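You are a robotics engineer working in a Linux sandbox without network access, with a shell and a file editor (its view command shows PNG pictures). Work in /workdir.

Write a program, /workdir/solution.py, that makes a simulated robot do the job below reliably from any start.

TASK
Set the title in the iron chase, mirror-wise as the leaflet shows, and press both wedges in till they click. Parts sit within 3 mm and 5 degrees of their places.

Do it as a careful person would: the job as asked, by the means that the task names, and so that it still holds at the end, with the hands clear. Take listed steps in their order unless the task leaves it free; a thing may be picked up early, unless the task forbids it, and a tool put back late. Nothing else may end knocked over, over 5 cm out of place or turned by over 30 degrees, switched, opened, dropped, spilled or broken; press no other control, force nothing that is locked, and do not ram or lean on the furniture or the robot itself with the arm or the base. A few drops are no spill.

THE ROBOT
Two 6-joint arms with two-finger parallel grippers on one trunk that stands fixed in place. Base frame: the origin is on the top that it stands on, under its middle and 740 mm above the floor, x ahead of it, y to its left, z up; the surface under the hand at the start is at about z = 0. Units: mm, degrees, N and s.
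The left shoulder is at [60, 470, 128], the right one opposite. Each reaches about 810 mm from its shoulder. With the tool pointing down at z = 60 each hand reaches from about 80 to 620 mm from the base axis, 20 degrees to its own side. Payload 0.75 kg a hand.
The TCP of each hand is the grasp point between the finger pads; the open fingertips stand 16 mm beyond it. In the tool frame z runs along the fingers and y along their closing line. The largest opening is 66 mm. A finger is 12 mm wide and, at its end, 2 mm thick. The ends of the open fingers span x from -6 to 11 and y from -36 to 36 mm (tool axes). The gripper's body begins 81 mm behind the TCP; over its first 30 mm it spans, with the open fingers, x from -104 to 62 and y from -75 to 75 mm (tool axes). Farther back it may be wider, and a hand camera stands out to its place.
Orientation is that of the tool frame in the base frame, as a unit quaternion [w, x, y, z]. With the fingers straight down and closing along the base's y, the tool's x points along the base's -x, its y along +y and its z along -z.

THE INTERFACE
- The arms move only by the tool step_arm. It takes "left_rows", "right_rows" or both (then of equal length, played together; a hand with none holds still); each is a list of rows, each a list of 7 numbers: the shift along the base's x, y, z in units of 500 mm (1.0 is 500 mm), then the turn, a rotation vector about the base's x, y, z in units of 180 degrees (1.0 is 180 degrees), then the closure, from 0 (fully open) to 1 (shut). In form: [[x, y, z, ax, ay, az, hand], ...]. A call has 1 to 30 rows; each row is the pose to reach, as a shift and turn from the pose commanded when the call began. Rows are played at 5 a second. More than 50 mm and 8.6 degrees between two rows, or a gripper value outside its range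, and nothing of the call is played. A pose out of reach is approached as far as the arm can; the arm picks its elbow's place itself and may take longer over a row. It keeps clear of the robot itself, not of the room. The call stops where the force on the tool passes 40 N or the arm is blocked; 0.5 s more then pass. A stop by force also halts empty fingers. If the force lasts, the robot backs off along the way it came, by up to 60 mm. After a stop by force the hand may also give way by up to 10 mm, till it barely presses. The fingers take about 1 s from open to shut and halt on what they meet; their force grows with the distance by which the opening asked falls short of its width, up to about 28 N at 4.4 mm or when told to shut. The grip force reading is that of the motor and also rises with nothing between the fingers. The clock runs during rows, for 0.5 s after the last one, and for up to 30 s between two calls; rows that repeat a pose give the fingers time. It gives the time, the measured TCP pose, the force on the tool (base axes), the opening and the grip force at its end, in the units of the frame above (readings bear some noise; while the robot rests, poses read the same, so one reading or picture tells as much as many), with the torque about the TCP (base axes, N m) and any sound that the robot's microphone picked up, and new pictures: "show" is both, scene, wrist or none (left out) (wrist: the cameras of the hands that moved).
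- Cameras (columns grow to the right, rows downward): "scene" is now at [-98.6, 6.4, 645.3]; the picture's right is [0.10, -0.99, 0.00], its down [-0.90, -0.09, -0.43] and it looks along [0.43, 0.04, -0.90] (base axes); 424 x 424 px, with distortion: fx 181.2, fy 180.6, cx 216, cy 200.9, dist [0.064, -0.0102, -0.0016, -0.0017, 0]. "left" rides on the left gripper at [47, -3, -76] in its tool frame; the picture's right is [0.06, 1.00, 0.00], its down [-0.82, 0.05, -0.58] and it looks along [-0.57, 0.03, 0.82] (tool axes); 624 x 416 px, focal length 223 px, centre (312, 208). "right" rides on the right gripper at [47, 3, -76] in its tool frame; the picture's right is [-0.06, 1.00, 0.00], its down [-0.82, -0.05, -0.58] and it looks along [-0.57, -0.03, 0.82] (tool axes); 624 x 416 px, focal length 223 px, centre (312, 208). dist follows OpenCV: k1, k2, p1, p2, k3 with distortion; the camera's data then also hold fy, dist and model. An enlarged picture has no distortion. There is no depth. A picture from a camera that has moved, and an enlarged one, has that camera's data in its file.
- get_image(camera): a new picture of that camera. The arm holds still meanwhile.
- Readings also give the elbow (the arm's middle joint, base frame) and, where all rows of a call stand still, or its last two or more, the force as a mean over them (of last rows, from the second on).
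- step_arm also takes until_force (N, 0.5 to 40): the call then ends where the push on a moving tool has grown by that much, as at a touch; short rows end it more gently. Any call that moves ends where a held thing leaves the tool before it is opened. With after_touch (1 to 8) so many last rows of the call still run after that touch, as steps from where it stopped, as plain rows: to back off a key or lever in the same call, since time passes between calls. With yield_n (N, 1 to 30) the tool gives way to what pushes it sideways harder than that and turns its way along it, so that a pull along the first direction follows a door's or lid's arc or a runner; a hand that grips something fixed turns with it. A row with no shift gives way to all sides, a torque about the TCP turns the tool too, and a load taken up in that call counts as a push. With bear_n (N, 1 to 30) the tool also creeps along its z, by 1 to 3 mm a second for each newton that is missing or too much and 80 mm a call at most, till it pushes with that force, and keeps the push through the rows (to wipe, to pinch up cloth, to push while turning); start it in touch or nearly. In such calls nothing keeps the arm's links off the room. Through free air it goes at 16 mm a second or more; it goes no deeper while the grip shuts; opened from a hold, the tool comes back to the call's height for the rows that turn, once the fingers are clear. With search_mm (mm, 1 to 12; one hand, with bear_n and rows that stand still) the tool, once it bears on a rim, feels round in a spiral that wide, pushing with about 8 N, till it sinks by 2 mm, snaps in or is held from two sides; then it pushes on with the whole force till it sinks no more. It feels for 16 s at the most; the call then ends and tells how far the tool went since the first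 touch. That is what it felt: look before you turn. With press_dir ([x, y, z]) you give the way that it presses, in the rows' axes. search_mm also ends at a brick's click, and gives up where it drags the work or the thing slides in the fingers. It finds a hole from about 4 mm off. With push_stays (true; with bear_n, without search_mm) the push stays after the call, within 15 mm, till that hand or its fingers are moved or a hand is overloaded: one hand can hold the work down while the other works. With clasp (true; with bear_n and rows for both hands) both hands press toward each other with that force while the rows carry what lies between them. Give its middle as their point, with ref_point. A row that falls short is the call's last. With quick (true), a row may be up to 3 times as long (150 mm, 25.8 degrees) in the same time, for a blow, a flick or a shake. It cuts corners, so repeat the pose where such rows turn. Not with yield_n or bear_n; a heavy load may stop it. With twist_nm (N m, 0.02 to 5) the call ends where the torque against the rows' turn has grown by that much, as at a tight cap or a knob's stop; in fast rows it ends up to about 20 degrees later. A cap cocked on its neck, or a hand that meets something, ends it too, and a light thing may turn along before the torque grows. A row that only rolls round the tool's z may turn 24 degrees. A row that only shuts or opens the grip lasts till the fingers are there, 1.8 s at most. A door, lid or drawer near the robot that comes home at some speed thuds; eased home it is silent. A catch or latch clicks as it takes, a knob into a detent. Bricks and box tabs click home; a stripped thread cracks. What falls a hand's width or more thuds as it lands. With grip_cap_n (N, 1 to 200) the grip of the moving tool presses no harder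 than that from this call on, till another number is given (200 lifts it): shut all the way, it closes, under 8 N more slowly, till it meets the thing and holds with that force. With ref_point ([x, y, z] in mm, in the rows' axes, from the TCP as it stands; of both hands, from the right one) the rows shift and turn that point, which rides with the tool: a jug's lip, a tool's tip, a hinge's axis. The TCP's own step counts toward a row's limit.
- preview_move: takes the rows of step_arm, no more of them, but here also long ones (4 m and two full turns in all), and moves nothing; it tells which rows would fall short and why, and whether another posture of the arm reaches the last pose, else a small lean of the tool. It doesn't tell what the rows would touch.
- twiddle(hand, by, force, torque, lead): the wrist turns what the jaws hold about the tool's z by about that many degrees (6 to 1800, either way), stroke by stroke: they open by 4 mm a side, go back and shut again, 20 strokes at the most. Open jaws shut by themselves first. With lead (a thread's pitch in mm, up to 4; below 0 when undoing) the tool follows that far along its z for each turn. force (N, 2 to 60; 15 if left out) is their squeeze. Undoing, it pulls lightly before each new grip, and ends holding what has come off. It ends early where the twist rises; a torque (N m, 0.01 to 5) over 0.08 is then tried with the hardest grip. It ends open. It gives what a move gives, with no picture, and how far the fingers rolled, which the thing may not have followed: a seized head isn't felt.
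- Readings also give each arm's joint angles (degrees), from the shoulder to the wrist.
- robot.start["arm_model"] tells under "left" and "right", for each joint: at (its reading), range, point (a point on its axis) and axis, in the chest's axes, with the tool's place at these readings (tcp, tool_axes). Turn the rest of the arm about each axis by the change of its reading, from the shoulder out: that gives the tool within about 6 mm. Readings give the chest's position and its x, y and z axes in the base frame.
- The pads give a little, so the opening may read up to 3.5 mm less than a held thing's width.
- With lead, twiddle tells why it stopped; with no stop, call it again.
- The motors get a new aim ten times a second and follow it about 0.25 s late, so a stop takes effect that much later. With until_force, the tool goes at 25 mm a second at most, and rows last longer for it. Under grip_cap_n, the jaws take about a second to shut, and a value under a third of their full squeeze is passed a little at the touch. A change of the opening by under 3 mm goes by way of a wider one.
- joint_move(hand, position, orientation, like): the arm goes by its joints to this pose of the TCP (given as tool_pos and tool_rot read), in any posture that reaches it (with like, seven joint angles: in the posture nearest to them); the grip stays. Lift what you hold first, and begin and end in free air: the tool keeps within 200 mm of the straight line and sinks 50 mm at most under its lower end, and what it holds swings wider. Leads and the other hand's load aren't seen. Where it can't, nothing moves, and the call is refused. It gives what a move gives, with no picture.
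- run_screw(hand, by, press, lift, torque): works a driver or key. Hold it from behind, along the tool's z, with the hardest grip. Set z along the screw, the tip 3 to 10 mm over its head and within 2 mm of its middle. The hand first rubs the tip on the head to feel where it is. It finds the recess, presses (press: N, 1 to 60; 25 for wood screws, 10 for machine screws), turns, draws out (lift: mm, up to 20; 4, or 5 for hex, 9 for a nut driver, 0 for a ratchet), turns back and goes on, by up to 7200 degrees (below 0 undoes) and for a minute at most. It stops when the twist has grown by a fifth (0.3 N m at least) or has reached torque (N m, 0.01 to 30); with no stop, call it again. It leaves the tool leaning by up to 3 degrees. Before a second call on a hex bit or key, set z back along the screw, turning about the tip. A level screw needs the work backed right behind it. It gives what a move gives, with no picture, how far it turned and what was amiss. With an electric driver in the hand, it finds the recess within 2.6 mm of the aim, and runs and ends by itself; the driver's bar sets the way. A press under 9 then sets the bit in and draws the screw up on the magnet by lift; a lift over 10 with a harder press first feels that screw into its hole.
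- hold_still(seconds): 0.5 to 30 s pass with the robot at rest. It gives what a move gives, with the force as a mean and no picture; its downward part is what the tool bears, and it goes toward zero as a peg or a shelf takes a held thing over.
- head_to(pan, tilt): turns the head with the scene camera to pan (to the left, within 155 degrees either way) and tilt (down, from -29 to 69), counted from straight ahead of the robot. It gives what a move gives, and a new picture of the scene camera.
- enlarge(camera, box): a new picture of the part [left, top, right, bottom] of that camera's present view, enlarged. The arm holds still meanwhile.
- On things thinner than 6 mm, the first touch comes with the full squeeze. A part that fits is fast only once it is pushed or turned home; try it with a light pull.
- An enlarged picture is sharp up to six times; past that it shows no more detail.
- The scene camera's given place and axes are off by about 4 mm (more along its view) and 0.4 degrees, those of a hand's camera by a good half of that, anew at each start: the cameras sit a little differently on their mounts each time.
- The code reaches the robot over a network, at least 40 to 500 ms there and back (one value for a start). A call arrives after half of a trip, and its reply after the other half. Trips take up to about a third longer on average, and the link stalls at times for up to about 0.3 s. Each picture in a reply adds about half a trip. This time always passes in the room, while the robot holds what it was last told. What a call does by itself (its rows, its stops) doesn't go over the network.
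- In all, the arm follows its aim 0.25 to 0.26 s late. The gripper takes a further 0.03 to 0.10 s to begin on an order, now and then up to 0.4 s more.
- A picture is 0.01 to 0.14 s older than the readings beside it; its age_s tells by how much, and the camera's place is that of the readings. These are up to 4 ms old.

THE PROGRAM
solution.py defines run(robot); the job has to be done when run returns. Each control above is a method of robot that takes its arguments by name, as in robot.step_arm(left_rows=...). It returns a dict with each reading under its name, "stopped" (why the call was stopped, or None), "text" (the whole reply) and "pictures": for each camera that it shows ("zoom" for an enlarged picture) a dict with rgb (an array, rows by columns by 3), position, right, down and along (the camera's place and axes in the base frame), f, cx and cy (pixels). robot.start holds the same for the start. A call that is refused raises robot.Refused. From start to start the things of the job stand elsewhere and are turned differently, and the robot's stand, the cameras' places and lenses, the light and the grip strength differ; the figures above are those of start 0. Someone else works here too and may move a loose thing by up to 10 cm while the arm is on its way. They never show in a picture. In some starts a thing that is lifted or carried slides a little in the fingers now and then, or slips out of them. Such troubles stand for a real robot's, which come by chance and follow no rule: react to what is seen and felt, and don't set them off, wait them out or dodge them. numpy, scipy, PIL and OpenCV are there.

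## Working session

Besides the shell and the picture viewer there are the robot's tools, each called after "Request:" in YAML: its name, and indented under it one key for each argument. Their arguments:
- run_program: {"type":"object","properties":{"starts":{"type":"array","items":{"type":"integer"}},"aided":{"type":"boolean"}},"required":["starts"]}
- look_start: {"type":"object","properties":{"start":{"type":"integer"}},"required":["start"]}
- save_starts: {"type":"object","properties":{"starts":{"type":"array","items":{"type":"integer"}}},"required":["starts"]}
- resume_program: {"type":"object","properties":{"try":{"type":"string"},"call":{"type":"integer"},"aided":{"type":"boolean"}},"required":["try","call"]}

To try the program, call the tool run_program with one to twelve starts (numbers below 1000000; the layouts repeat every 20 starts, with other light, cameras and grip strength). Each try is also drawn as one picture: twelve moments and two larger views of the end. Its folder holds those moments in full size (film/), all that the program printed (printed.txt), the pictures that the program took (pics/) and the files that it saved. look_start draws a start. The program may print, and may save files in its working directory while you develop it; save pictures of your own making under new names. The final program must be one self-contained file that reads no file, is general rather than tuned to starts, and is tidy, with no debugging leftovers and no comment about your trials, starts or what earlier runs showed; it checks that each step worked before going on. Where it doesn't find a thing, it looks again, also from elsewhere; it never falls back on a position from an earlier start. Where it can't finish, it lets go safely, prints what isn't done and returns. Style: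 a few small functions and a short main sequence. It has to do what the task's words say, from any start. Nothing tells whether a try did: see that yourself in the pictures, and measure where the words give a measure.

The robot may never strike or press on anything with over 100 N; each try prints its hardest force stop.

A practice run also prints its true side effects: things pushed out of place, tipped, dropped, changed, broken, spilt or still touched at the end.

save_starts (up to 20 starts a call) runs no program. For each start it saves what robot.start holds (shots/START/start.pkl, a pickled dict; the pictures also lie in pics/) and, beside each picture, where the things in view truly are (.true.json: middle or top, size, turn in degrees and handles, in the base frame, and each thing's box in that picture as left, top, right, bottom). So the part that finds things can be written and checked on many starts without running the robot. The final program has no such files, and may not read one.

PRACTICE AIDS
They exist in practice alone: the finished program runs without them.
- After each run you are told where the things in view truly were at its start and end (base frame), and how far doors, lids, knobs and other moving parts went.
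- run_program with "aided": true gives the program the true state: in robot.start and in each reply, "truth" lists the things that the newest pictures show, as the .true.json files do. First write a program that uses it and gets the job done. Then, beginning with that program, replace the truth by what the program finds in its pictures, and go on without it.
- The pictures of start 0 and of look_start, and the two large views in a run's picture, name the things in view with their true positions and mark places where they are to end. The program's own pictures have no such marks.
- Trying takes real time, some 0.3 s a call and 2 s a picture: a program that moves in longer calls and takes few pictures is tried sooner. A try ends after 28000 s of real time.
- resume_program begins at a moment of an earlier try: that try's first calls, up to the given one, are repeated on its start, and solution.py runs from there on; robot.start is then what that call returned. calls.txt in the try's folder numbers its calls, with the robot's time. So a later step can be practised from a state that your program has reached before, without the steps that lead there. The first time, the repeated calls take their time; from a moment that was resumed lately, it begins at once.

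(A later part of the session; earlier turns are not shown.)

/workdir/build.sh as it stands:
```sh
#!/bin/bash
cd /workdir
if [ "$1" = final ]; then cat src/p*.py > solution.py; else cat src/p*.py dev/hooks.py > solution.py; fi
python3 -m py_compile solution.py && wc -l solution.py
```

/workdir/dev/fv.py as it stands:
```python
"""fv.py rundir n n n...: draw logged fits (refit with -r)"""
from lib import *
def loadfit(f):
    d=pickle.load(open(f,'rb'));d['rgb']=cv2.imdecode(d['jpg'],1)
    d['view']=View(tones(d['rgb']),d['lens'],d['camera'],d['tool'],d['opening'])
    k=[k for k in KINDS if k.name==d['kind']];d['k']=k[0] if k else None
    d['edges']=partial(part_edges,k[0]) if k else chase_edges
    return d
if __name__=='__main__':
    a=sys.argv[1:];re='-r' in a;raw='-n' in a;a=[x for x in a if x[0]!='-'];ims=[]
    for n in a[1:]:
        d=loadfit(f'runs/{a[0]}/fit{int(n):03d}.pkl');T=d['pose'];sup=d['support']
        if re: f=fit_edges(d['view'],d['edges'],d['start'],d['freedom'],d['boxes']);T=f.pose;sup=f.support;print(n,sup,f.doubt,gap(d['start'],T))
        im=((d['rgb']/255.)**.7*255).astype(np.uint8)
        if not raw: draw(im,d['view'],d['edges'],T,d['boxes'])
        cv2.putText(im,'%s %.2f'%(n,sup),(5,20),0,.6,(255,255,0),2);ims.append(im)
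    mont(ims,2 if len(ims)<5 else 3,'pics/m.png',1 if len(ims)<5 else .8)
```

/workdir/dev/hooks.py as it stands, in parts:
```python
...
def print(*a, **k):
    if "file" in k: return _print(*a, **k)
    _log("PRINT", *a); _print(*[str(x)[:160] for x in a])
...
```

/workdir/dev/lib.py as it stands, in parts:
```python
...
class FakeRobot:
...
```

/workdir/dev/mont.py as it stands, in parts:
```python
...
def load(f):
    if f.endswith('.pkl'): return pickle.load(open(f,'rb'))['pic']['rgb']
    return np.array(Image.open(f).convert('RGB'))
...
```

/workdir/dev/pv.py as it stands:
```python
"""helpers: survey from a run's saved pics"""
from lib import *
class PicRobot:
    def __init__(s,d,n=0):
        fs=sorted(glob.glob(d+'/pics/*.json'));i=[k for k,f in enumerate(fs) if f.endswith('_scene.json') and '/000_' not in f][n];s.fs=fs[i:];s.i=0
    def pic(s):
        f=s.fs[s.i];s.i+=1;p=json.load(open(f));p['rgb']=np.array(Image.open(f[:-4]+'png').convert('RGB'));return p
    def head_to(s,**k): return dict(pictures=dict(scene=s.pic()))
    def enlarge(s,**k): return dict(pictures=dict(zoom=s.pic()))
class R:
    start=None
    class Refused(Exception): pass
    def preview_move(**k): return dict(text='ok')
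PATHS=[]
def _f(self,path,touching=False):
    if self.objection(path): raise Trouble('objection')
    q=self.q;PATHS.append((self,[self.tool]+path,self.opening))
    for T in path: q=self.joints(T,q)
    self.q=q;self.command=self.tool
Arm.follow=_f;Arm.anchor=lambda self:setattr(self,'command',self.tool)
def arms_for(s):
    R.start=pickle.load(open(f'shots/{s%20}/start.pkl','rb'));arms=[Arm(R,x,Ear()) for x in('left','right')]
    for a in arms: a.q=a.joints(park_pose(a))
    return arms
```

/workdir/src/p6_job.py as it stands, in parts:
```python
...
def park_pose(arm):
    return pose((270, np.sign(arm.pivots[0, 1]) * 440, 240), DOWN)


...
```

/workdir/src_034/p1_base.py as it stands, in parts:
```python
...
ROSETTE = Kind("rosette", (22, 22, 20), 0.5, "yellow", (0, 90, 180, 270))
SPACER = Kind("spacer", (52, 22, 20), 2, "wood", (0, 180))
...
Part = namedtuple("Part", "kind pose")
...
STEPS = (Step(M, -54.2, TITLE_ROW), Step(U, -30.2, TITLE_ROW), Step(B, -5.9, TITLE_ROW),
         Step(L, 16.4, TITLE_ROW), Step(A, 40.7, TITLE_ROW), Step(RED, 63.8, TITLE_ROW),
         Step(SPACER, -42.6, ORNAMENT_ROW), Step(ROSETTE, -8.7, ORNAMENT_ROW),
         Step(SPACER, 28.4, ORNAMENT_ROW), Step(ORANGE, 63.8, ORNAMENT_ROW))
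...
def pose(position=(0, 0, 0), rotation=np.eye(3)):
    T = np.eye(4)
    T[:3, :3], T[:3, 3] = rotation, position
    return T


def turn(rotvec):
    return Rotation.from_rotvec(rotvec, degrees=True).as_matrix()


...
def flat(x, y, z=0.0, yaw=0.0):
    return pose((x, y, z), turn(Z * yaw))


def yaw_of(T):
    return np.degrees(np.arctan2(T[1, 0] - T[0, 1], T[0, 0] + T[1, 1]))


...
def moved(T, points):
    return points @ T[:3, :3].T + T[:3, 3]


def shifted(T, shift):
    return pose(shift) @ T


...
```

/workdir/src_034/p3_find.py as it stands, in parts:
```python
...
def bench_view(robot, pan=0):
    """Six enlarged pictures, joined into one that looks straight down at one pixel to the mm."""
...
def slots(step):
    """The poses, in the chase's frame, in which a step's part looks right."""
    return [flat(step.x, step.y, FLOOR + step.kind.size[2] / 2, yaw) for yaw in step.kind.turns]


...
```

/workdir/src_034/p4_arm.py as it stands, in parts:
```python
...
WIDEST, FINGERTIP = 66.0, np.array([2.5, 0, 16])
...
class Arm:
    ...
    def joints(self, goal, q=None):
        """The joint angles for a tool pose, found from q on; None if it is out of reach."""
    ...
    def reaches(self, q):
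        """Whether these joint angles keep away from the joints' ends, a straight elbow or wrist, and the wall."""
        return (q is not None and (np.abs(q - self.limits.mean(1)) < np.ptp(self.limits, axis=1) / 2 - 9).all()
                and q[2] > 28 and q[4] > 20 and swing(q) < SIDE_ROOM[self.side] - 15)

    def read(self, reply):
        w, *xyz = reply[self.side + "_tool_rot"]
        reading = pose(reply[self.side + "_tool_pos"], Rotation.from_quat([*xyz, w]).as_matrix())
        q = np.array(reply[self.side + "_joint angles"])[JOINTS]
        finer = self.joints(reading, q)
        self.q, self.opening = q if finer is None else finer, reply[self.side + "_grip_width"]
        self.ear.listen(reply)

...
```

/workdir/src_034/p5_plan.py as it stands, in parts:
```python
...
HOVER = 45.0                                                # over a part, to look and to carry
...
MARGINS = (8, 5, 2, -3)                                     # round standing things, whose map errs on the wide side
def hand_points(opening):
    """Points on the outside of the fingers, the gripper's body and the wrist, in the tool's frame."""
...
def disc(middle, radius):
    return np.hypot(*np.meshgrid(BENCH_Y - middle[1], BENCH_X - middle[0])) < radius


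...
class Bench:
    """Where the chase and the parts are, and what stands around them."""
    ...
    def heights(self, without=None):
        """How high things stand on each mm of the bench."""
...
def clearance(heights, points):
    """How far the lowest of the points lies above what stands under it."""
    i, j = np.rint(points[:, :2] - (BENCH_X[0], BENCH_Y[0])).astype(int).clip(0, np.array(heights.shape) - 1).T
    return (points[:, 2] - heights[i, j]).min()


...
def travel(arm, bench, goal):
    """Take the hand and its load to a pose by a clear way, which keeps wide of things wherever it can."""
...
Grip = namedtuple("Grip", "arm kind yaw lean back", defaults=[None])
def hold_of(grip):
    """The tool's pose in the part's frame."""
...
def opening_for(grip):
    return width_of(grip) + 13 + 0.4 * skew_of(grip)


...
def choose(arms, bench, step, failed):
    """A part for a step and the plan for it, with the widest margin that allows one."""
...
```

```bash
cd /workdir; python3 - <<'EOF'
import glob,re,numpy as np
runs=0
for f in sorted(glob.glob('runs/02[3-9]_*/log.txt')+glob.glob('runs/03[04]_*/log.txt')):
    L=open(f).read().split('\n');last=None;runs+=1
    for i,l in enumerate(L):
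        if 'CHOOSE' in l:
            m=re.search(r"\('([^']*)'.*?array\(\[ *([-\d.]+) *, *([-\d.]+) *\]\)",l); last=m and (m[1],float(m[2]),float(m[3]))
        if 'is not where it was' in l and last:
            nx=next((re.search(r"\('([^']*)'.*?array\(\[ *([-\d.]+) *, *([-\d.]+) *\]\)",x) for x in L[i:] if 'CHOOSE' in x),None)
            n=sum('INSERT' in x for x in L[:i])
            print(f[5:-8],'step',n,l.split('again:')[1][:22],last[1:],nx and (float(nx[2]),float(nx[3])), nx and round(np.hypot(float(nx[2])-last[1],float(nx[3])-last[2])))
print(runs)
EOF
```

```text
023_start1 step 2  the letter B is not w (412.3, -208.4) (326.8, -234.0) 89
023_start1 step 9  the chase is not wher (247.2, 175.0) (200.0, 78.6) 107
023_start10 step 0  the chase is not wher (90.8, 77.6) (142.0, 118.0) 65
023_start10 step 0  the chase is not wher (142.0, 118.0) (139.0, 119.9) 4
023_start10 step 1  the chase is not wher (266.8, 130.7) (137.0, 120.9) 130
023_start10 step 5  the red wedge is not  (121.3, -224.1) (121.3, -224.1) 0
023_start2 step 9  the chase is not wher (309.1, 274.3) (122.3, -57.0) 380
023_start3 step 8  the spacer is not whe (209.8, -143.5) (209.8, -143.5) 0
023_start3 step 8  the spacer is not whe (209.8, -143.5) (209.8, -143.5) 0
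023_start4 step 9  the chase is not wher (361.2, 119.0) (258.9, 59.0) 119
023_start4 step 9  the orange wedge is n (258.9, 59.0) (258.9, 59.0) 0
023_start5 step 5  the chase is not wher (162.6, 20.6) (156.7, 19.7) 6
023_start5 step 5  the chase is not wher (161.6, 19.7) None None
023_start6 step 5  the red wedge is not  (135.1, 97.3) (135.1, 97.3) 0
023_start6 step 5  the red wedge is not  (177.4, -0.0) (177.4, -0.0) 0
023_start6 step 9  the orange wedge is n (66.3, 86.5) (66.3, 86.5) 0
023_start6 step 9  the chase is not wher (66.3, 86.5) (179.3, 2.9) 141
023_start7 step 5  the red wedge is not  (392.6, 102.2) (392.6, 102.2) 0
023_start7 step 9  the orange wedge is n (310.1, 253.6) (310.1, 253.6) 0
023_start9 step 8  the spacer is not whe (75.1, -11.8) (75.1, -11.8) 0
023_start9 step 9  the orange wedge is n (130.2, 323.4) (130.2, 323.4) 0
023_start9 step 9  the orange wedge is n (130.2, 323.4) (130.2, 323.4) 0
023_start9 step 9  the orange wedge is n (130.2, 323.4) (130.2, 323.4) 0
023_start9 step 9  the chase is not wher (199.1, -61.4) None None
024_start10 step 1  the chase is not wher (266.8, 130.7) (140.0, 118.0) 127
024_start11 step 6  the spacer is not whe (238.3, -42.3) (238.3, -42.3) 0
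024_start11 step 6  the spacer is not whe (239.3, -41.3) None None
024_start13 step 0  the letter M is not w (318.0, -220.2) (265.8, -218.2) 52
024_start15 step 3  the letter L is not w (136.1, 105.2) (220.7, 154.3) 98
024_start19 step 4  the red wedge is not  (352.3, -142.5) (352.3, -142.5) 0
024_start19 step 4  the red wedge is not  (352.3, -142.5) (352.3, -142.5) 0
024_start19 step 4  the red wedge is not  (352.3, -142.5) (352.3, -142.5) 0
024_start5 step 1  the letter U is not w (344.5, 192.7) (298.2, 268.4) 89
025_start31 step 7  the rosette is not wh (309.1, -166.1) (259.9, -125.8) 64
027_start51 step 9  the orange wedge is n (215.7, 35.4) (248.1, -65.9) 106
027_start53 step 6  the spacer is not whe (282.5, 297.9) (272.7, 350.9) 54
027_start53 step 6  the spacer is not whe (272.7, 350.9) (272.7, 350.9) 0
027_start56 step 4  the letter A is not w (270.8, 369.7) (258.9, 310.6) 60
028_start2 step 1  the letter U is not w (218.7, 203.5) (114.4, -57.0) 281
028_start7 step 1  the letter U is not w (184.2, -86.5) (195.1, -147.5) 62
029_start105 step 3  the letter L is not w (331.7, 348.0) (409.4, 342.1) 78
029_start110 step 7  the rosette is not wh (207.8, -133.7) (156.7, -83.6) 72
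030_start116 step 2  the letter B is not w (84.9, 45.2) (77.0, -18.7) 64
030_start117 step 3  the letter L is not w (76.1, 252.7) (95.8, 175.0) 80
030_start119 step 2  the letter B is not w (303.2, -90.5) (255.1, -167.2) 91
030_start127 step 8  the spacer is not whe (59.4, -88.5) (109.5, -20.6) 84
030_start129 step 6  the spacer is not whe (75.1, -14.7) (75.1, -14.7) 0
034_start209 step 0  the letter M is not w (456.6, -308.8) (379.0, -262.6) 90
034_start209 step 6  the spacer is not whe (80.0, -12.8) (80.0, -12.8) 0
034_start49 step 7  the rosette is not wh (358.3, -184.8) (309.1, -130.8) 73
034_start63 step 5  the red wedge is not  (76.1, -216.3) (110.5, -143.5) 81
034_start69 step 0  the letter M is not w (450.7, -302.9) None None
034_start76 step 1  the letter U is not w (120.3, 342.2) (120.3, 342.2) 0
034_start89 step 0  the letter M is not w (456.6, -308.8) None None
75
```

```bash
cd /workdir; python3 - <<'EOF'
import json
for s in range(20):
    T=json.load(open(f'shots/{s}/pics/000_scene.true.json'))['things']
    print(s,[(t['name'][:9],[round(x) for x in t['centre'][:2]]) for t in T if any(k in t['name'] for k in('leaflet','green','chase'))], [(t['name'][:8],[round(x) for x in t['centre'][:2]]) for t in T if t['centre'][2]<13 and t['centre'][0]>390 and 'ferr' not in t['name']])
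T=json.load(open(f'shots/9/pics/000_scene.true.json'))['things']
for t in T: print(t['name'],t['centre'],t['size'])
EOF
cat dev/q2.py | head -60
```

```text
0 [('iron chas', [301, 1]), ('title lea', [476, 41]), ('green han', [375, -275])] [('letter b', [405, -217]), ('orange w', [464, 316])]
1 [('iron chas', [218, -41]), ('title lea', [445, 70]), ('green han', [375, -325])] [('letter m', [397, -263]), ('letter b', [414, -208])]
2 [('iron chas', [232, 26]), ('title lea', [482, 0]), ('green han', [375, -325])] []
3 [('iron chas', [311, 13]), ('title lea', [488, 26]), ('green han', [375, -325])] []
4 [('iron chas', [190, -28]), ('title lea', [476, 5]), ('green han', [375, -325])] []
5 [('iron chas', [308, -10]), ('title lea', [482, 0]), ('green han', [375, -325])] []
6 [('iron chas', [295, 0]), ('title lea', [482, 0]), ('green han', [375, -325])] [('letter u', [471, 328])]
7 [('iron chas', [288, 99]), ('tool leaf', [482, -470])] []
8 [('iron chas', [121, 118]), ('title lea', [487, 92]), ('green han', [375, -225])] []
9 [('iron chas', [263, 34]), ('title lea', [482, -29]), ('green han', [375, -325])] [('letter m', [449, -307])]
10 [('iron chas', [228, 22]), ('title lea', [416, 28]), ('green han', [325, -275])] []
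11 [('iron chas', [307, 164]), ('tool leaf', [483, -520]), ('green han', [375, -275])] []
12 [('iron chas', [321, -2]), ('title lea', [469, -34]), ('green han', [375, -325])] [('letter u', [492, 271])]
13 [('iron chas', [251, -78]), ('title lea', [482, 0]), ('green han', [375, -325])] [('letter u', [463, 297])]
14 [('iron chas', [320, 7]), ('title lea', [481, -7]), ('green han', [375, -325])] []
15 [('iron chas', [295, 126]), ('green han', [375, -225]), ('title lea', [482, 100])] []
16 [('iron chas', [247, -13]), ('title lea', [425, 43]), ('green han', [325, -275])] []
17 [('iron chas', [286, -25]), ('title lea', [459, 44]), ('green han', [375, -325])] []
18 [('iron chas', [241, -23]), ('title lea', [470, 5]), ('green han', [375, -325])] [('letter u', [402, 334]), ('letter l', [467, 265])]
19 [('iron chas', [333, 90]), ('title lea', [482, 100]), ('green han', [375, -225])] [('rosette ', [475, -180])]
iron chase [263.0, 34.0, 9.0] [176.0, 110.0, 18.0]
letter m type [449.0, -307.0, 12.0] [29.0, 30.0, 23.0]
letter u type [380.0, 173.0, 12.0] [25.0, 30.0, 23.0]
letter b type [319.0, -121.0, 12.0] [23.0, 30.0, 23.0]
letter l type [160.0, 197.0, 12.0] [21.0, 30.0, 23.0]
letter a type [381.0, 248.0, 12.0] [27.0, 30.0, 23.0]
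rosette type [364.0, -183.0, 12.0] [22.0, 22.0, 23.0]
wooden spacer [288.0, 227.0, 10.0] [52.0, 22.0, 20.0]
wooden spacer [76.0, -14.0, 10.0] [52.0, 22.0, 20.0]
red wedge [223.0, -91.0, 11.0] [16.0, 30.0, 22.0]
orange wedge [131.0, 321.0, 11.0] [16.0, 22.0, 22.0]
title leaflet [482.0, -29.0, 147.0] [420.0, 121.0, 295.0]
red handle [305.0, -325.0, 45.0] [24.0, 24.0, 90.0]
blue handle [235.0, -325.0, 45.0] [24.0, 24.0, 90.0]
green handle [375.0, -325.0, 45.0] [24.0, 24.0, 90.0]
yellow handle [235.0, -390.0, 45.0] [24.0, 24.0, 90.0]
from pv import *
b=Bench(bench_view(PicRobot('runs/033_start209')));arms=arms_for(9)
part=[p for p in b.loose if p.kind is M][0];a=arms[1]
def wedge(P,x0,y0,y1):
    n=unit(np.array([-295,0,121.]));front=(P-(x0,0,0))@n
    return np.linalg.norm(np.stack([np.maximum(front,0),np.maximum(np.maximum(y0-P[:,1],P[:,1]-y1),0),np.maximum(P[:,2]-295,0)],1),axis=1)
def cyl(P,x,y): return np.hypot(np.maximum(np.hypot(P[:,0]-x,P[:,1]-y)-12,0),np.maximum(P[:,2]-90,0))
T=flat(449,-307,10,-68);out=[]
for yaw in range(0,360,6):
    for lean in range(-36,37,6):
        g=Grip(a,M,yaw,lean)
        if not all(a.reaches(a.joints(shifted(T@hold_of(g),Z*l))) for l in (0,55)): continue
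        P=moved(T@hold_of(g),hand_points(opening_for(g)))
        d=[wedge(P,421.5,-239,181).min(),wedge(P,421.5,-780,-360).min(),cyl(P,375,-325).min(),(545-P[:,0]).min()]
        out.append((min(d),yaw,lean,np.round(d)))
for o in sorted(out,key=lambda o:-o[0])[:14]:
    g=Grip(a,M,o[1],o[2]);r=[]
    for b.margin in MARGINS:
        h=b.heights(without=part);H=hand_points(opening_for(g));P=moved(part.pose@hold_of(g),H)
        c=[clearance(h,P[i:i+1]) for i in range(len(P))];k=np.argmin(c);r.append('%.0f'%c[k])
    print(o[1:],r,H[k],P[k])
print(b.standing[int(355+40):int(460+40):6,int(-360+420):int(-290+420):4].astype(int))
```

```bash
cd /workdir; cat > dev/mc.py <<'EOF'
"""Monte Carlo: can a part that someone moved by 5-10 cm still be planned for?"""
from pv import *
from multiprocessing import Pool
fs={}
for f in sorted(glob.glob('runs/02[34579]_*/survey0.pkl')+glob.glob('runs/030*/survey0.pkl')): fs[int(re.search(r'start(\d+)',f)[1])%20]=f
def dist(p,c,size,yaw):
    return np.linalg.norm(np.maximum(np.abs((np.array(p)-c[:2])@turn(Z*yaw)[:2,:2])-np.array(size[:2])/2,0))
def one(s):
    rng=np.random.default_rng(s);arms=arms_for(s);b=Bench(bench_view(FakeRobot(fs[s])));out=[]
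    TT=json.load(open(f'shots/{s}/pics/000_scene.true.json'))['things']
    fixed=[t for t in TT if not any(k in t['name'] for k in('type','spacer','wedge'))]
    for st in STEPS:
        part=[p for p in b.loose if p.kind==st.kind][-1];rest=[p for p in b.loose if p is not part];n=0
        for _ in range(200):
            a=rng.uniform(0,2*np.pi);p=part.pose[:2,3]+rng.uniform(50,100)*np.array([np.cos(a),np.sin(a)]);r=np.hypot(*st.kind.size[:2])/2+8
            if p[0]<30 or p[0]>545-r or np.hypot(*p)<75 or abs(p[1])>480: continue
            if any(dist(p,np.array(t['centre']),t['size'],t.get('yaw',0))<r for t in fixed): continue
            if any(dist(p,o.pose[:3,3],o.kind.size,yaw_of(o.pose))<r for o in rest): continue
            if b.standing[disc(p,r)].max()>0 and p[1]<-330: continue
            q=Part(st.kind,flat(*p,part.pose[2,3],yaw_of(part.pose)+rng.uniform(-30,30)));b.loose=[o for o in rest if o.kind!=st.kind or st.kind is not SPACER]+[q]
            try:
                _,g,sl,sp=choose(arms,b,st,Counter());res=(b.margin,g.yaw,g.lean)
                try:
                    a=g.arm;a.opening=opening_for(g);travel(a,b,shifted(q.pose@hold_of(g),Z*HOVER))
                except Trouble: res='travel'
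                a.q=a.joints(park_pose(a));a.command=a.tool
            except Trouble: res='fail'
            out.append((s,st.kind.name,*np.round(p),round(yaw_of(q.pose)),res));n+=1
            if n>=N: break
        b.loose=rest;b.set[st]=Part(st.kind,slots(st)[0])
    return out
N=4
if __name__=='__main__':
    all_=[]
    for r in Pool(2).imap(one,[int(a) for a in sys.argv[1:]] or sorted(fs)):
        all_+=r
        for x in r:
            if isinstance(x[-1],str) or x[-1][0]<2: print(*x,flush=True)
    pickle.dump(all_,open('/tmp/mc.pkl','wb'));print(len(all_),'fails',sum(isinstance(x[-1],str) for x in all_))
EOF
export OMP_NUM_THREADS=1 OPENBLAS_NUM_THREADS=1; time timeout 3000 python3 dev/mc.py
```

```text
0 letter B 501.0 -213.0 -41 fail
0 letter B 476.0 -273.0 -61 (-3, 180, 30)
7 red wedge 450.0 37.0 33 fail
7 red wedge 446.0 16.0 79 fail
7 red wedge 426.0 187.0 58 (-3, 120, 12)
7 red wedge 431.0 182.0 63 fail
Still running in the background as job /tmp/bash_jobs.1000/aabccc16574e (pid 11985).
```

```bash
cat /tmp/bash_jobs.1000/aabccc16574e/stdout
```

```text
0 letter B 501.0 -213.0 -41 fail
0 letter B 476.0 -273.0 -61 (-3, 180, 30)
7 red wedge 450.0 37.0 33 fail
7 red wedge 446.0 16.0 79 fail
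7 red wedge 426.0 187.0 58 (-3, 120, 12)
7 red wedge 431.0 182.0 63 fail
9 letter M 498.0 -287.0 -40 fail
9 letter M 491.0 -286.0 -87 fail
10 spacer 107.0 391.0 159 fail
10 spacer 133.0 436.0 160 fail
16 letter U 68.0 377.0 -149 fail
16 letter U 95.0 413.0 178 fail
16 letter U 46.0 382.0 -171 fail
```

```bash
cat /tmp/bash_jobs.1000/aabccc16574e/stdout | tail -12; cd /workdir; python3 - <<'EOF'
import pickle,collections
A=pickle.load(open('/tmp/mc.pkl','rb'))
print(collections.Counter(x[-1] if isinstance(x[-1],str) else x[-1][0] for x in A))
EOF
```

```text
7 red wedge 446.0 16.0 79 fail
7 red wedge 426.0 187.0 58 (-3, 120, 12)
7 red wedge 431.0 182.0 63 fail
9 letter M 498.0 -287.0 -40 fail
9 letter M 491.0 -286.0 -87 fail
10 spacer 107.0 391.0 159 fail
10 spacer 133.0 436.0 160 fail
16 letter U 68.0 377.0 -149 fail
16 letter U 95.0 413.0 178 fail
16 letter U 46.0 382.0 -171 fail
19 rosette 517.0 -146.0 8 fail
800 fails 12
Counter({8: 782, 'fail': 12, 5: 3, -3: 2, 2: 1})
```

```bash
cd /workdir; cat > dev/mc2.py <<'EOF'
from mc import *
cases=[(0,B,501,-213,-41),(0,B,476,-273,-61),(9,M,498,-287,-40),(9,M,491,-286,-87),(9,M,511,-285,-68),(9,M,501,-330,-68),(19,ROSETTE,517,-146,8),(10,SPACER,107,391,159),(10,SPACER,133,436,160),(16,U,68,377,-149),(16,U,95,413,178),(16,U,46,382,-171)]
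def one(c):
    s,k,x,y,yaw=c;arms=arms_for(s);b=Bench(bench_view(FakeRobot(fs[s])));b.loose=[p for p in b.loose if p.kind!=k];T=flat(x,y,10,yaw);o=[]
    grips=[Grip(a,k,yw,l) for a in arms for yw in range(0,360,6) for l in range(-66,67,6)]
    grips=[g for g in grips if opening_for(g)<=WIDEST and all(g.arm.reaches(g.arm.joints(shifted(T@hold_of(g),Z*l))) for l in (0,55))]
    for b.margin in MARGINS:
        h=b.heights();ok=[g for g in grips if clearance(h,moved(T@hold_of(g),hand_points(opening_for(g))))>2]
        o.append((b.margin,len(ok),[(g.yaw,g.lean) for g in sorted(ok,key=oddness)[:3]]))
    return c[0],k.name,c[2:],len(grips),'standing',b.standing[disc((x,y),20)].max(),o
if __name__=='__main__':
    for r in Pool(2).imap(one,cases): print(*r,flush=True)
EOF
export OMP_NUM_THREADS=1 OPENBLAS_NUM_THREADS=1; time python3 dev/mc2.py
```

```text
0 letter B (501, -213, -41) 891 standing 0.0 [(8, 0, []), (5, 0, []), (2, 0, []), (-3, 3, [(48, -42), (228, 42), (48, -54)])]
0 letter B (476, -273, -61) 1023 standing 0.0 [(8, 0, []), (5, 0, []), (2, 0, []), (-3, 3, [(180, 24), (180, 30), (186, 24)])]
9 letter M (498, -287, -40) 1005 standing 0.0 [(8, 0, []), (5, 0, []), (2, 0, []), (-3, 0, [])]
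9 letter M (491, -286, -87) 1016 standing 0.0 [(8, 0, []), (5, 0, []), (2, 0, []), (-3, 0, [])]
9 letter M (511, -285, -68) 979 standing 0.0 [(8, 0, []), (5, 0, []), (2, 0, []), (-3, 0, [])]
9 letter M (501, -330, -68) 1025 standing 0.0 [(8, 0, []), (5, 0, []), (2, 0, []), (-3, 0, [])]
19 rosette (517, -146, 8) 648 standing 0.0 [(8, 0, []), (5, 0, []), (2, 0, []), (-3, 3, [(0, -54), (6, -48), (6, -54)])]
10 spacer (107, 391, 159) 124 standing 95.0 [(8, 0, []), (5, 0, []), (2, 0, []), (-3, 0, [])]
10 spacer (133, 436, 160) 151 standing 60.0 [(8, 0, []), (5, 0, []), (2, 0, []), (-3, 0, [])]
16 letter U (68, 377, -149) 218 standing 95.0 [(8, 0, []), (5, 0, []), (2, 0, []), (-3, 0, [])]
16 letter U (95, 413, 178) 271 standing 40.0 [(8, 0, []), (5, 0, []), (2, 0, []), (-3, 0, [])]
16 letter U (46, 382, -171) 198 standing 95.0 [(8, 0, []), (5, 0, []), (2, 0, []), (-3, 0, [])]
real	6m21.924s
user	10m54.664s
sys	0m17.780s
```

```bash
cd /workdir; grep -v preview runs/034_start209/log.txt | grep -B6 -A8 "spacer is not where" | cut -c1-200; grep -v preview runs/034_start76/log.txt | grep -B6 -A6 -E "is not where|can't go" | cut -c1-200; grep -B2 "can't go" runs/034_start76/log.txt | cut -c1-250; cat dev/fm.py
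```

```text
 350.1   move right n 4 to [198.3  35.5  69.3] miss [ 0.8 -0.4  0.   0.1 -0.1  0.2]  trim [0.15, -0.13] w 38.0
 350.1 INSERT call 177 cpu 1.6 ('true [ 0.2 -0.9  0. ]', 'err', array([-0.4,  0.1, -0. ,  0.5, -1.2, -1.9]))
 350.1 CHOOSE call 177 cpu 2.1 ('spacer', 'left', 90, -36, 'margin', 8, array([ 80. , -12.8]), array([200., -60.]))
 361.4   move right n 31 to [ 270. -440.  240.] miss [ 0.4  0.2  4.5  0.2 -0.6  0.2]  trim [0.32, 0.36] w 38.0
 375.3   move left n 45 to [ 90.3 -11.9  72.4] miss [-2.8  1.1 -3.3  0.4  0.1 -0.2]  trim [0.26, -0.57] w 65.4
 375.3   fit 54 spacer  sup 0.53 doubt [0.2 0.4 0.4] chg [ 4.5 -3.1  4.4 -0.5 -0.6  0.3]
 375.3 PRINT Looking again: the spacer is not where it was
 390.9   move left n 46 to [270. 440. 240.] miss [-0.2 -1.6  2.6  0.  -0.7  0.3]  trim [0.56, -0.43] w 65.4
 415.0   move left n 28 to [345.  267.2  60. ] miss [ 1.   1.5 -2.9  0.4  0.5 -0.1]  trim [0.1, -0.26] w 65.4
 419.8   move left n 15 to [272.3 290.9  60. ] miss [ 0.9 -0.3  1.8 -0.4 -0.2 -0.1]  trim [0.26, -0.2] w 65.4
 424.6   move left n 15 to [227.4 229.   60. ] miss [-1.2 -0.4 -1.6  0.5  0.3  0.1]  trim [0.11, -0.14] w 65.4
 429.5   move left n 15 to [272.3 167.2  60. ] miss [ 0.3  1.3 -1.3  0.1  0.1  0. ]  trim [0.08, -0.26] w 65.4
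 429.5 FALLEN 1 spacer views 4 score 0.73 [291.5 225.3  13.5] top [-0.  0.  1.] true [([288.0, 227.0, 10.0], 0)] cpu 31
 478.6   move left n 64 to [132.6 -51.   60. ] miss [-0.3 -0.2 -1.5  0.2  0.1 -0.1]  trim [-0.13, -0.09] w 65.4
 487.6   move left n 31 to [132.6  25.5  60. ] miss [-3.7  0.1  1.1 -0.4 -0.2 -0.1]  trim [0.21, -0.48] w 65.4
  57.3 STANDS_UPRIGHT call 33 cpu 0.3 (np.True_, 'letter M')
  57.3 INSERT call 33 cpu 2.0 ('true [1.2 0.1 0.5]', 'err', array([ 1. ,  0.3, -0.2, -2. , -1. , -2.7]))
  57.3 CHOOSE call 33 cpu 2.9 ('letter U', 'left', 90, 36, 'margin', 8, array([120.3, 342.2]), array([140.,   0.]))
  66.7   move right n 18 to [ 270. -440.  240.] miss [-2.6  0.8  2.5  0.2 -0.9 -0. ]  trim [0.36, -0.08] w 38.8
  76.2   move left n 29 to [120.3 327.9  69.5] miss [ 0.1  0.4 -2.3  0.2 -0.   0.3]  trim [-0.14, -0.02] w 38.0
  76.2   fit 10 letter U  sup 0.79 doubt [0.3 0.2 1.1] chg [-3.3 -0.5 -0.7 -0.3 -0.1  2.7]
  76.2 PRINT Looking again: the letter U is not where it was
  84.8   move left n 29 to [270. 440. 240.] miss [-2.6 -1.1  1.3 -0.1 -0.5 -0.1]  trim [0.42, -0.25] w 38.0
  85.9 CHOOSE call 47 cpu 2.8 ('letter U', 'left', 0, -36, 'margin', 8, array([120.3, 342.2]), array([140.,   0.]))
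 112.2   move left n 37 to [130.6 342.2  72.4] miss [ 0.1  1.9 -2.   0.6  1.  -0.4]  trim [-0.14, -0.15] w 43.3
 112.2   fit 11 letter U  sup 1.00 doubt [0.5 0.1 0.4] chg [-3.7 -8.   3.4 -1.7  0.6  2.5]
 114.0   move left n 2 to [129.7 342.5  49.3] miss [-0.1  0.9  0.5  0.4  0.4 -0.2]  trim [-0.22, -0.09] w 43.3
 114.0 PRINT Looking again: the left arm can't go there
 116.9   move left n 3 to [129.8 340.9  75. ] miss [ 1.6 -0.4  2.7 -0.1 -0.7 -0.1]  trim [0.02, 0.03] w 52.1
 126.7   move left n 37 to [270. 440. 240.] miss [ 0.8 -0.1 -1.9 -0.1  0.4 -0.3]  trim [-0.25, -0.03] w 52.1
 127.9 CHOOSE call 63 cpu 4.1 ('letter U', 'left', 96, 30, 'margin', 8, array([119.3, 342. ]), array([140.,   0.]))
 154.9   move left n 27 to [121.5 329.5  70.6] miss [-1.1  0.5 -0.8 -0.7 -0.1  0.3]  trim [0.11, -0.36] w 40.1
 154.9   fit 12 letter U  sup 0.94 doubt [0.3 0.2 1. ] chg [ 2.2  1.5 -2.2  0.   0.2 -2.2]
 156.8   move left n 3 to [121.6 329.8  47.5] miss [ 0.4  0.4 -0.1  0.6  0.   0.2]  trim [-0.03, -0.3] w 40.1
 114.0   move left n 2 to [129.7 342.5  49.3] miss [-0.1  0.9  0.5  0.4  0.4 -0.2]  trim [-0.22, -0.09] w 43.3
 114.0 preview left hand would fall short: row 2, 3 (row 2: the arm would meet the robot's body; short by 10.0 mm and 0.0 degrees; no clear postu
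 114.0 PRINT Looking again: the left arm can't go there
"""fm.py run start:fit ... : whole pictures with fits, small"""
from fv import *
ims=[];re='-r' in sys.argv
for n in [a for a in sys.argv[2:] if a[0]!='-']:
    st,k=n.split(':');d=loadfit(f'runs/{sys.argv[1]}_start{st}/fit{int(k):03d}.pkl');T=d['pose'];sup=d['support']
    if re: f=fit_edges(d['view'],d['edges'],d['start'],d['freedom'],d['boxes']);T=f.pose;sup=f.support
    im=((d['rgb']/255.)**.7*255).astype(np.uint8);draw(im,d['view'],d['edges'],T,d['boxes'])
    cv2.putText(im,'%s %.2f'%(n,sup),(5,25),0,.9,(255,255,0),2);ims.append(im)
mont(ims,3 if len(ims)>4 else 2,'pics/m.png',.7 if len(ims)>4 else 1)
```

```bash
cd /workdir; cat src/p2_edges.py
```

```text
# ---------------------------------------------------------------------------------------------
# Pictures, and fitting a known shape to the edges in them

LIGHT, REDNESS, YELLOWNESS = np.eye(3)                      # the three tones of a pixel
WARMTH = REDNESS + 0.4 * YELLOWNESS
GREYNESS = 1.5 * (REDNESS - YELLOWNESS)


def tones(rgb):
    """Log brightness and log colour ratios, counted from those of the green mat."""
    rgb = rgb.astype(np.float32) + 10
    r, g, b = np.log(rgb).transpose(2, 0, 1)
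    tone = np.dstack([np.log(rgb.mean(2)), r - g, g - b])
    lit = tone[::3, ::3].reshape(-1, 3)
    lit = lit[lit[:, 0] >= np.percentile(lit[:, 0], 90) - 0.9]
    mat = np.median(lit[lit[:, 1] <= np.percentile(lit[:, 1], 20)], 0)
    return tone - np.median(lit[np.abs(lit[:, 1] - mat[1]) <= 0.05], 0)


def camera_pose(picture):
    axes = np.column_stack([picture["right"], picture["down"], picture["along"]])
    return pose(picture["position"], Rotation.from_matrix(axes).as_matrix())


def pixels(picture, camera, points):
    seen = moved(inv(camera), points)
    return seen[..., :2] / np.maximum(seen[..., 2:], 1) * picture["f"] + (picture["cx"], picture["cy"])


def finger_outlines(opening):
    """Each finger's outline as the hand's camera sees it, in the tool's frame: down its inner edge,
    across its tip, up its outer edge and round its carrier."""
    outline = np.array([(-12.5, 2.2, -24), (-1.2, -0.4, 15), (8.5, -0.4, 15), (8.5, 1.1, 15), (17.2, 15.8, -24),
                        (18, 120, -24), (-20, 120, -50), (-20, 3.9, -50)])
    return [(outline + Y * opening / 2) * (1, side, 1) for side in (-1, 1)]


class View:
    """A picture without distortion. tool and opening tell where a hand camera's fingers are."""

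    def __init__(self, tone, lens, camera, tool=None, opening=0.0):
        self.tone, self.lens, self.camera, self.tool, self.opening = tone, lens, camera, tool, opening
        hidden = np.pad(np.zeros(np.subtract(tone.shape[:2], 2), np.uint8), 1, constant_values=1)
        if tool is not None:
            fingers = [np.int32(self.project(moved(tool, finger))) for finger in finger_outlines(opening)]
            cv2.fillPoly(hidden, fingers, 1)
        self.hidden = cv2.dilate(hidden, np.ones((7, 7))) > 0

    @property
    def eye(self):
        return self.camera[:3, 3]

    def project(self, points):
        return pixels(self.lens, self.camera, points) - 0.5

    def at(self, uv):
        uv = uv.astype(np.float32)
        return cv2.remap(self.tone, uv[..., 0], uv[..., 1], cv2.INTER_LINEAR, borderMode=cv2.BORDER_REPLICATE)

    def plan(self, frame, xs, ys):
        """The tones on a grid in a frame's x-y plane; rows go with xs, columns with ys."""
        grid = np.stack(np.meshgrid(xs, ys, [0.0], indexing="ij"), -1)[:, :, 0]
        return self.at(self.project(moved(frame, grid)))

    def sees(self, points, boxes=()):
        """Which points lie in the picture, and behind neither a finger nor a (pose, size) box."""
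        u, v = np.int32(self.project(points).clip(0, np.subtract(self.hidden.shape[::-1], 1))).T
        free = ~self.hidden[v, u]
        for T, size in boxes:
            eye = moved(inv(T), self.eye)
            ray = moved(inv(T), points) - eye + 1e-9
            planes = (np.array([-1, 1])[:, None, None] * (np.array(size) / 2 + (1, 1, RELIEF)) - eye) / ray
            enters, leaves = planes.min(0).max(1), planes.max(0).min(1)
            free &= (enters > leaves) | (enters > 1)
        return free


def edge(a, b, high, tone, pitch):
    """Points from a to b on an edge where the tone rises in the direction high."""
    a, b = np.array(a, float), np.array(b, float)
    count = max(4, round(np.linalg.norm(b - a) / pitch))
    points = a + (b - a) * ((np.arange(count) + 1) / (count + 1))[:, None]
    return np.hstack([points, np.tile(np.r_[unit(b - a), high, tone], (count, 1))])


def sides(x, y, half_x, half_y):
    """A rectangle's sides as (one end, other end, outward direction)."""
    middle = np.array([x, y, 0.0])
    for out, far, along in ((X, half_x, Y * half_y), (Y, half_y, X * half_x)):
        for sign in (-1, 1):
            yield middle + sign * out * far - along, middle + sign * out * far + along, sign * out


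def chase_edges(eye):
    """The chase's edges that show from eye: its outline, the dark channel walls, the red marks."""
    top, edges = Z * CHASE[2], []
    for a, b, out in sides(0, 0, *CHASE[:2] / 2):
        if (eye - a) @ out > 0.06 * eye[2]:
            inset = top - 0.3 * out - 0.3 * Z
            edges += [edge(a + inset, b + inset, -out, LIGHT + GREYNESS, 3), edge(a, b, 0 * out, LIGHT, 4)]
        else:
            inset = top - 0.1 * out - 0.4 * Z
            edges.append(edge(a + inset, b + inset, -out, GREYNESS, 3))
    for row, half in CHANNELS.items():
        for a, b, out in sides(0, row, CHANNEL_END, half):
            slant, pitch = (a - eye) @ out / eye[2], 4 if out[1] else 2
            if slant > 0.08 or out[0] and slant > -0.6:
                edges.append(edge(a + Z * CHAMFER_FOOT, b + Z * CHAMFER_FOOT, out, LIGHT, pitch))
            if slant > 0.08:
                edges.append(edge(a + Z * FLOOR, b + Z * FLOOR, -out, LIGHT, 1.5 * pitch))
        for a, b, out in sides(np.mean(MARK_X), row, np.ptp(MARK_X) / 2, 8):
            edges.append(edge(a + top, b + top, -out, 0.5 * REDNESS, 2))
    return np.vstack(edges)


@cache
def body(kind):
    """A part's corners, and its edges as (one end, other end, one face's plane, other face's plane)."""
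    top = np.array(kind.size) / 2 - 0.1
    rings = (top, top * (1, 1, -1) + Z * kind.bevel, top * (1, 1, -1) - (X + Y) * kind.bevel)
    hull = ConvexHull([ring * (x, y, 1) for ring in rings for x, y in product((-1, 1), repeat=2)])
    edges = [(*hull.points[np.delete(hull.simplices[i], k)], *hull.equations[[i, j]])
             for (i, k), j in np.ndenumerate(hull.neighbors) if j < i and not np.allclose(*hull.equations[[i, j]])]
    return hull.points, [(a, b, one, other) for a, b, one, other in edges if np.linalg.norm(b - a) > 4]


def part_edges(kind, eye):
    """A part's edges that show from eye: its outline and its creases. A type's face is dark."""
    outline = 0.5 * REDNESS + 0.7 * YELLOWNESS if kind in GLYPHS else REDNESS + 0.2 * LIGHT
    edges = []
    for a, b, *faces in body(kind)[1]:
        shown = sorted((face[:3] for face in faces if face @ (*eye, 1) > 0), key=lambda normal: normal[2])
        on_top = min(a[2], b[2]) > 0
        if len(shown) == 1:
            edges.append(edge(a, b, -a - b, outline + 0.3 * (kind is SPACER and on_top) * LIGHT, 1.2))
        elif shown and kind not in GLYPHS:
            edges.append(edge(a, b, np.zeros(3), LIGHT, 1.2))
        elif shown and on_top:
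            inset = 0.2 * Z - 0.5 * shown[0]
            edges.append(edge(a + inset, b + inset, shown[0], LIGHT + 0.5 * YELLOWNESS, 1.2))
    return np.vstack(edges)


def finger_edges(opening, eye):
    """The edges of the dark fingers near their tips."""
    return np.vstack([edge(finger[k], finger[k + 1], high * np.sign(finger[0, 1]) * Y + (k == 3) * X, LIGHT, 1)
                      for finger in finger_outlines(opening) for k, high in ((0, -1), (1, -1), (3, 1))])


def edge_profiles(view, edges, T, freedom, boxes):
    """For the visible edge points: how each moves across its edge (pixels per unit of freedom),
    the offsets (pixels) searched across it, how strong a fitting edge is at each offset, along
    which axis its edge runs (-1 for a crease, which may be too faint to see), and pixels to the mm."""
    edges = edges(moved(inv(T), view.eye))
    edges = edges[view.sees(moved(T, edges[:, :3]), boxes)]
    if len(edges) < 15:
        return None
    points = moved(T, edges[:, :3])
    uv = view.project(points)
    along = unit(view.project(points + 0.1 * edges[:, 3:6] @ T[:3, :3].T) - uv)
    across = along[:, ::-1] * (1, -1)
    rise = np.sign(((view.project(points + 0.01 * edges[:, 6:9] @ T[:3, :3].T) - uv) * across).sum(1))
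    motions = freedom[:, None, :3] + np.cross(np.radians(freedom[:, None, 3:]), points - T[:3, 3])
    slope = ((view.project(points + 0.01 * motions) - uv) * across).sum(2).T / 0.01
    reach = np.clip(3.5 * np.linalg.norm(slope, axis=1).max(), 8, 80) // 1
    offsets = np.arange(-reach, reach + 0.1, 0.5)
    line = uv[:, None] + across[:, None] * offsets[:, None]
    tone = sum(view.at(line + k * along[:, None]) for k in (-2, -1, 0, 1, 2)) / 5
    step = 6 * gaussian_filter1d(np.einsum("nsc,nc->ns", tone, edges[:, 9:]), 1.6, order=1, mode="nearest")
    strength = np.where(rise[:, None] == 0, np.abs(step), step * rise[:, None])
    axis = np.where(rise == 0, -1, np.abs(edges[:, 3:6]).argmax(1))
    return slope, offsets, strength, axis, view.lens["f"] / moved(inv(view.camera), points)[:, 2]


def edge_peaks(offsets, strength):
    """Where the profiles peak (between samples too), and how much each peak counts."""
    before, after = np.roll(strength, 1, 1), np.roll(strength, -1, 1)
    peak = (strength > before) & (strength >= after) & (strength > 0.04)
    peak[:, [0, -1]] = False
    where = offsets + 0.25 * (after - before) / np.maximum(2 * strength - before - after, 1e-6) * peak
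    rival = maximum_filter(strength, (1, 13))
    return where, peak * np.tanh(strength / 0.2) * (strength / np.maximum(rival, 1e-6)) ** 2


def best_guess(slope, offsets, worth):
    """The setting of the freedoms that lays most points on edges, by narrowing random trials."""
    rng = np.random.default_rng(0)
    count, n = 1200, slope.shape[1]
    trials = 1.3 * rng.standard_normal((3 * count, n))
    for _ in range(6):
        shifts = trials @ slope.T
        blur = np.clip(0.22 * np.median(shifts.std(0)), 0.7, 6)
        near = np.tanh(gaussian_filter1d(worth, 2 * blur, mode="constant") * 5 * blur)
        index = np.rint(2 * (shifts - offsets[0])).astype(int).clip(0, len(offsets) - 1)
        score = near[np.arange(len(slope)), index].mean(1) - 0.004 * (trials ** 2).sum(1)
        best = trials[np.argsort(-score)[:40]]
        spread = 0.6 * (best - best.mean(0)).T @ rng.standard_normal((40, count)) / np.sqrt(40)
        trials = best[rng.integers(40, size=count)] + spread.T
    return best[0]


Fit = namedtuple("Fit", "pose used support doubt closeness")


def freedoms(doubts, frame):
    """Twists of these sizes along and about a frame's axes."""
    return (np.diag(doubts).reshape(6, 2, 3) @ frame[:3, :3].T).reshape(6, 6)


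def fit_from(view, edges, start, freedom, boxes, used):
    """One run of fit_edges, which begins with that much of each freedom used."""
    n = len(freedom)
    room = np.eye(n)
    for stage in range(4):
        profiles = edge_profiles(view, edges, nudged(start, used @ freedom), room @ freedom, boxes)
        if profiles is None:
            return Fit(start, 0 * used, 0.0, np.full(3, 99.0), 0.0)
        slope, offsets, strength, axis, scale = profiles
        where, worth = edge_peaks(offsets, strength)
        change = best_guess(slope, offsets, worth) if stage < 2 else np.zeros(n)
        rows = np.arange(len(slope))
        for width in ((3, 2, 1.5), (2, 1.5, 1), (1.5, 1, 1), (1, 0.8, 0.8))[stage]:
            miss = where - (slope @ change)[:, None]
            weight = worth / (1 + (miss / width) ** 2) ** 2
            pick = weight.argmax(1)
            miss, weight = miss[rows, pick], weight[rows, pick]
            normal = slope.T @ (slope * weight[:, None]) / (2 * width) ** 2 + room @ room.T
            pull = slope.T @ (weight * miss) / (2 * width) ** 2 - room @ (used + change @ room)
            change = change + np.linalg.solve(normal, pull)
        used = used + change @ room
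        spread = room.T @ inv(normal) @ room
        room = np.linalg.cholesky(inv(inv(25 * spread + 0.01 * np.eye(n)) + 4 * np.eye(n))).T
    T = nudged(start, used @ freedom)
    own = freedom[:, :3] @ T[:3, :3]
    on_edge = (np.abs(miss) < np.maximum(1.2 * scale, 2)) & (worth[rows, pick] > 0.25)
    support = min((on_edge[axis == k].sum() + 2) / (np.sum(axis == k) + 2) for k in (0, 1))
    closeness = np.sum((worth[rows, pick] / (1 + (2 * miss / scale) ** 2))[axis >= 0]) / (np.sum(axis >= 0) + 20)
    return Fit(T, used, support, np.sqrt(np.diag(own.T @ spread @ own)), closeness)


def fit_edges(view, edges, start, freedom, boxes=(), retries=10):
    """Fit a shape's pose. freedom lists the twists (one standard deviation each) by which it may
    differ from start. Gives the pose, how much of each freedom it took, the share of the visible
    edge points that lie on an edge (the lesser of lengthwise and crosswise), and the doubt (mm)
    left in its position. A poor fit is tried anew from other guesses, with more freedom."""
    best = fit_from(view, edges, start, freedom, boxes, np.zeros(len(freedom)))
    scatter = np.linspace(0, 0.9, retries)[:, None]
    for guess in scatter * np.random.default_rng(0).standard_normal((retries, len(freedom))):
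        if best.support < 0.75:
            fit = fit_from(view, edges, start, 2 * freedom, boxes, guess)
            best = fit._replace(used=2 * fit.used) if fit.support > best.support + 0.12 else best
    return best
```

```bash
cd /workdir; export OMP_NUM_THREADS=1; grep -h -B1 "spacer is not where" runs/030_start129/log.txt | cut -c1-150; python3 dev/fm.py 034 209:54 76:10 76:11 76:12
```

```text
 455.2   fit 59 spacer  sup 0.53 doubt [0.2 0.4 0.4] chg [ 2.8 -0.7  4.5 -0.2 -0.2  0.6]
 455.2 PRINT Looking again: the spacer is not where it was
```

View /workdir/pics/m.png

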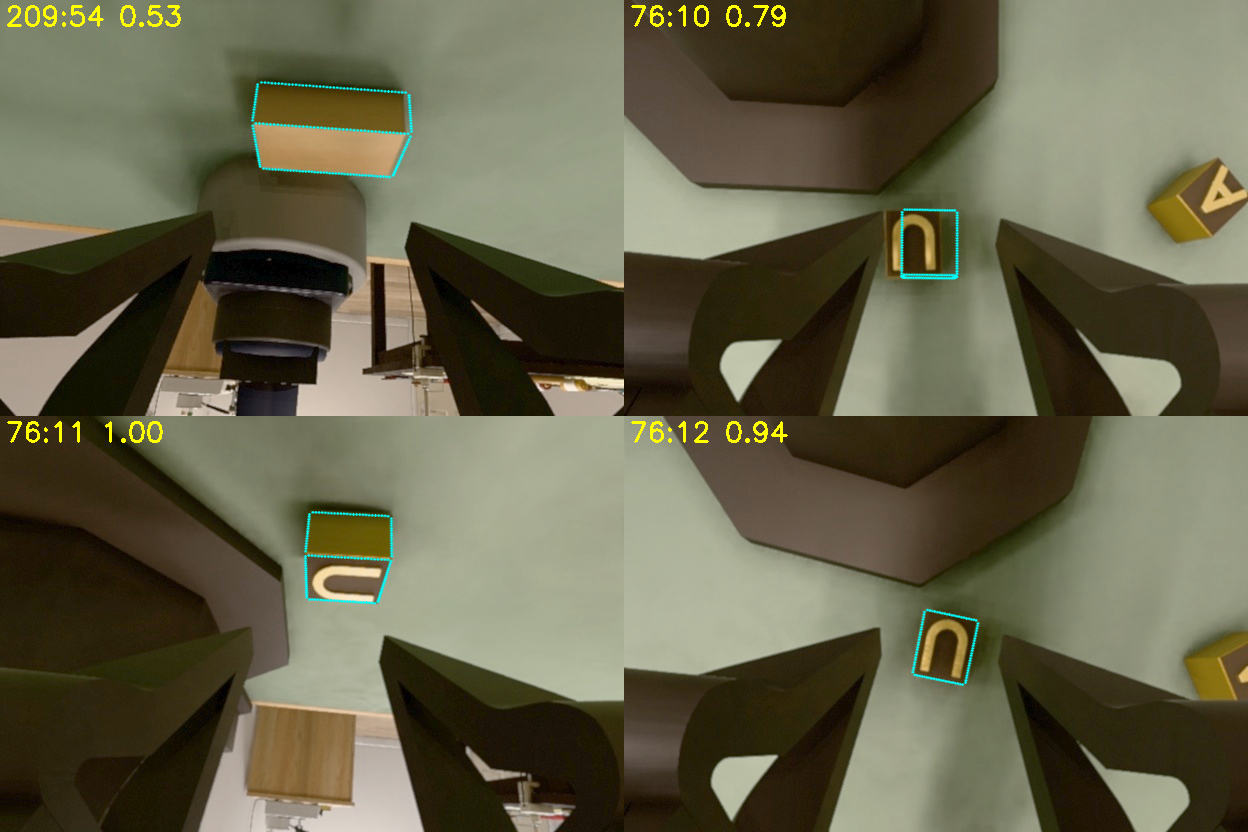

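```bash
cd /workdir; ./build.sh; rm -rf src_038; cp -r src src_038
```

```text
1563 solution.py
```

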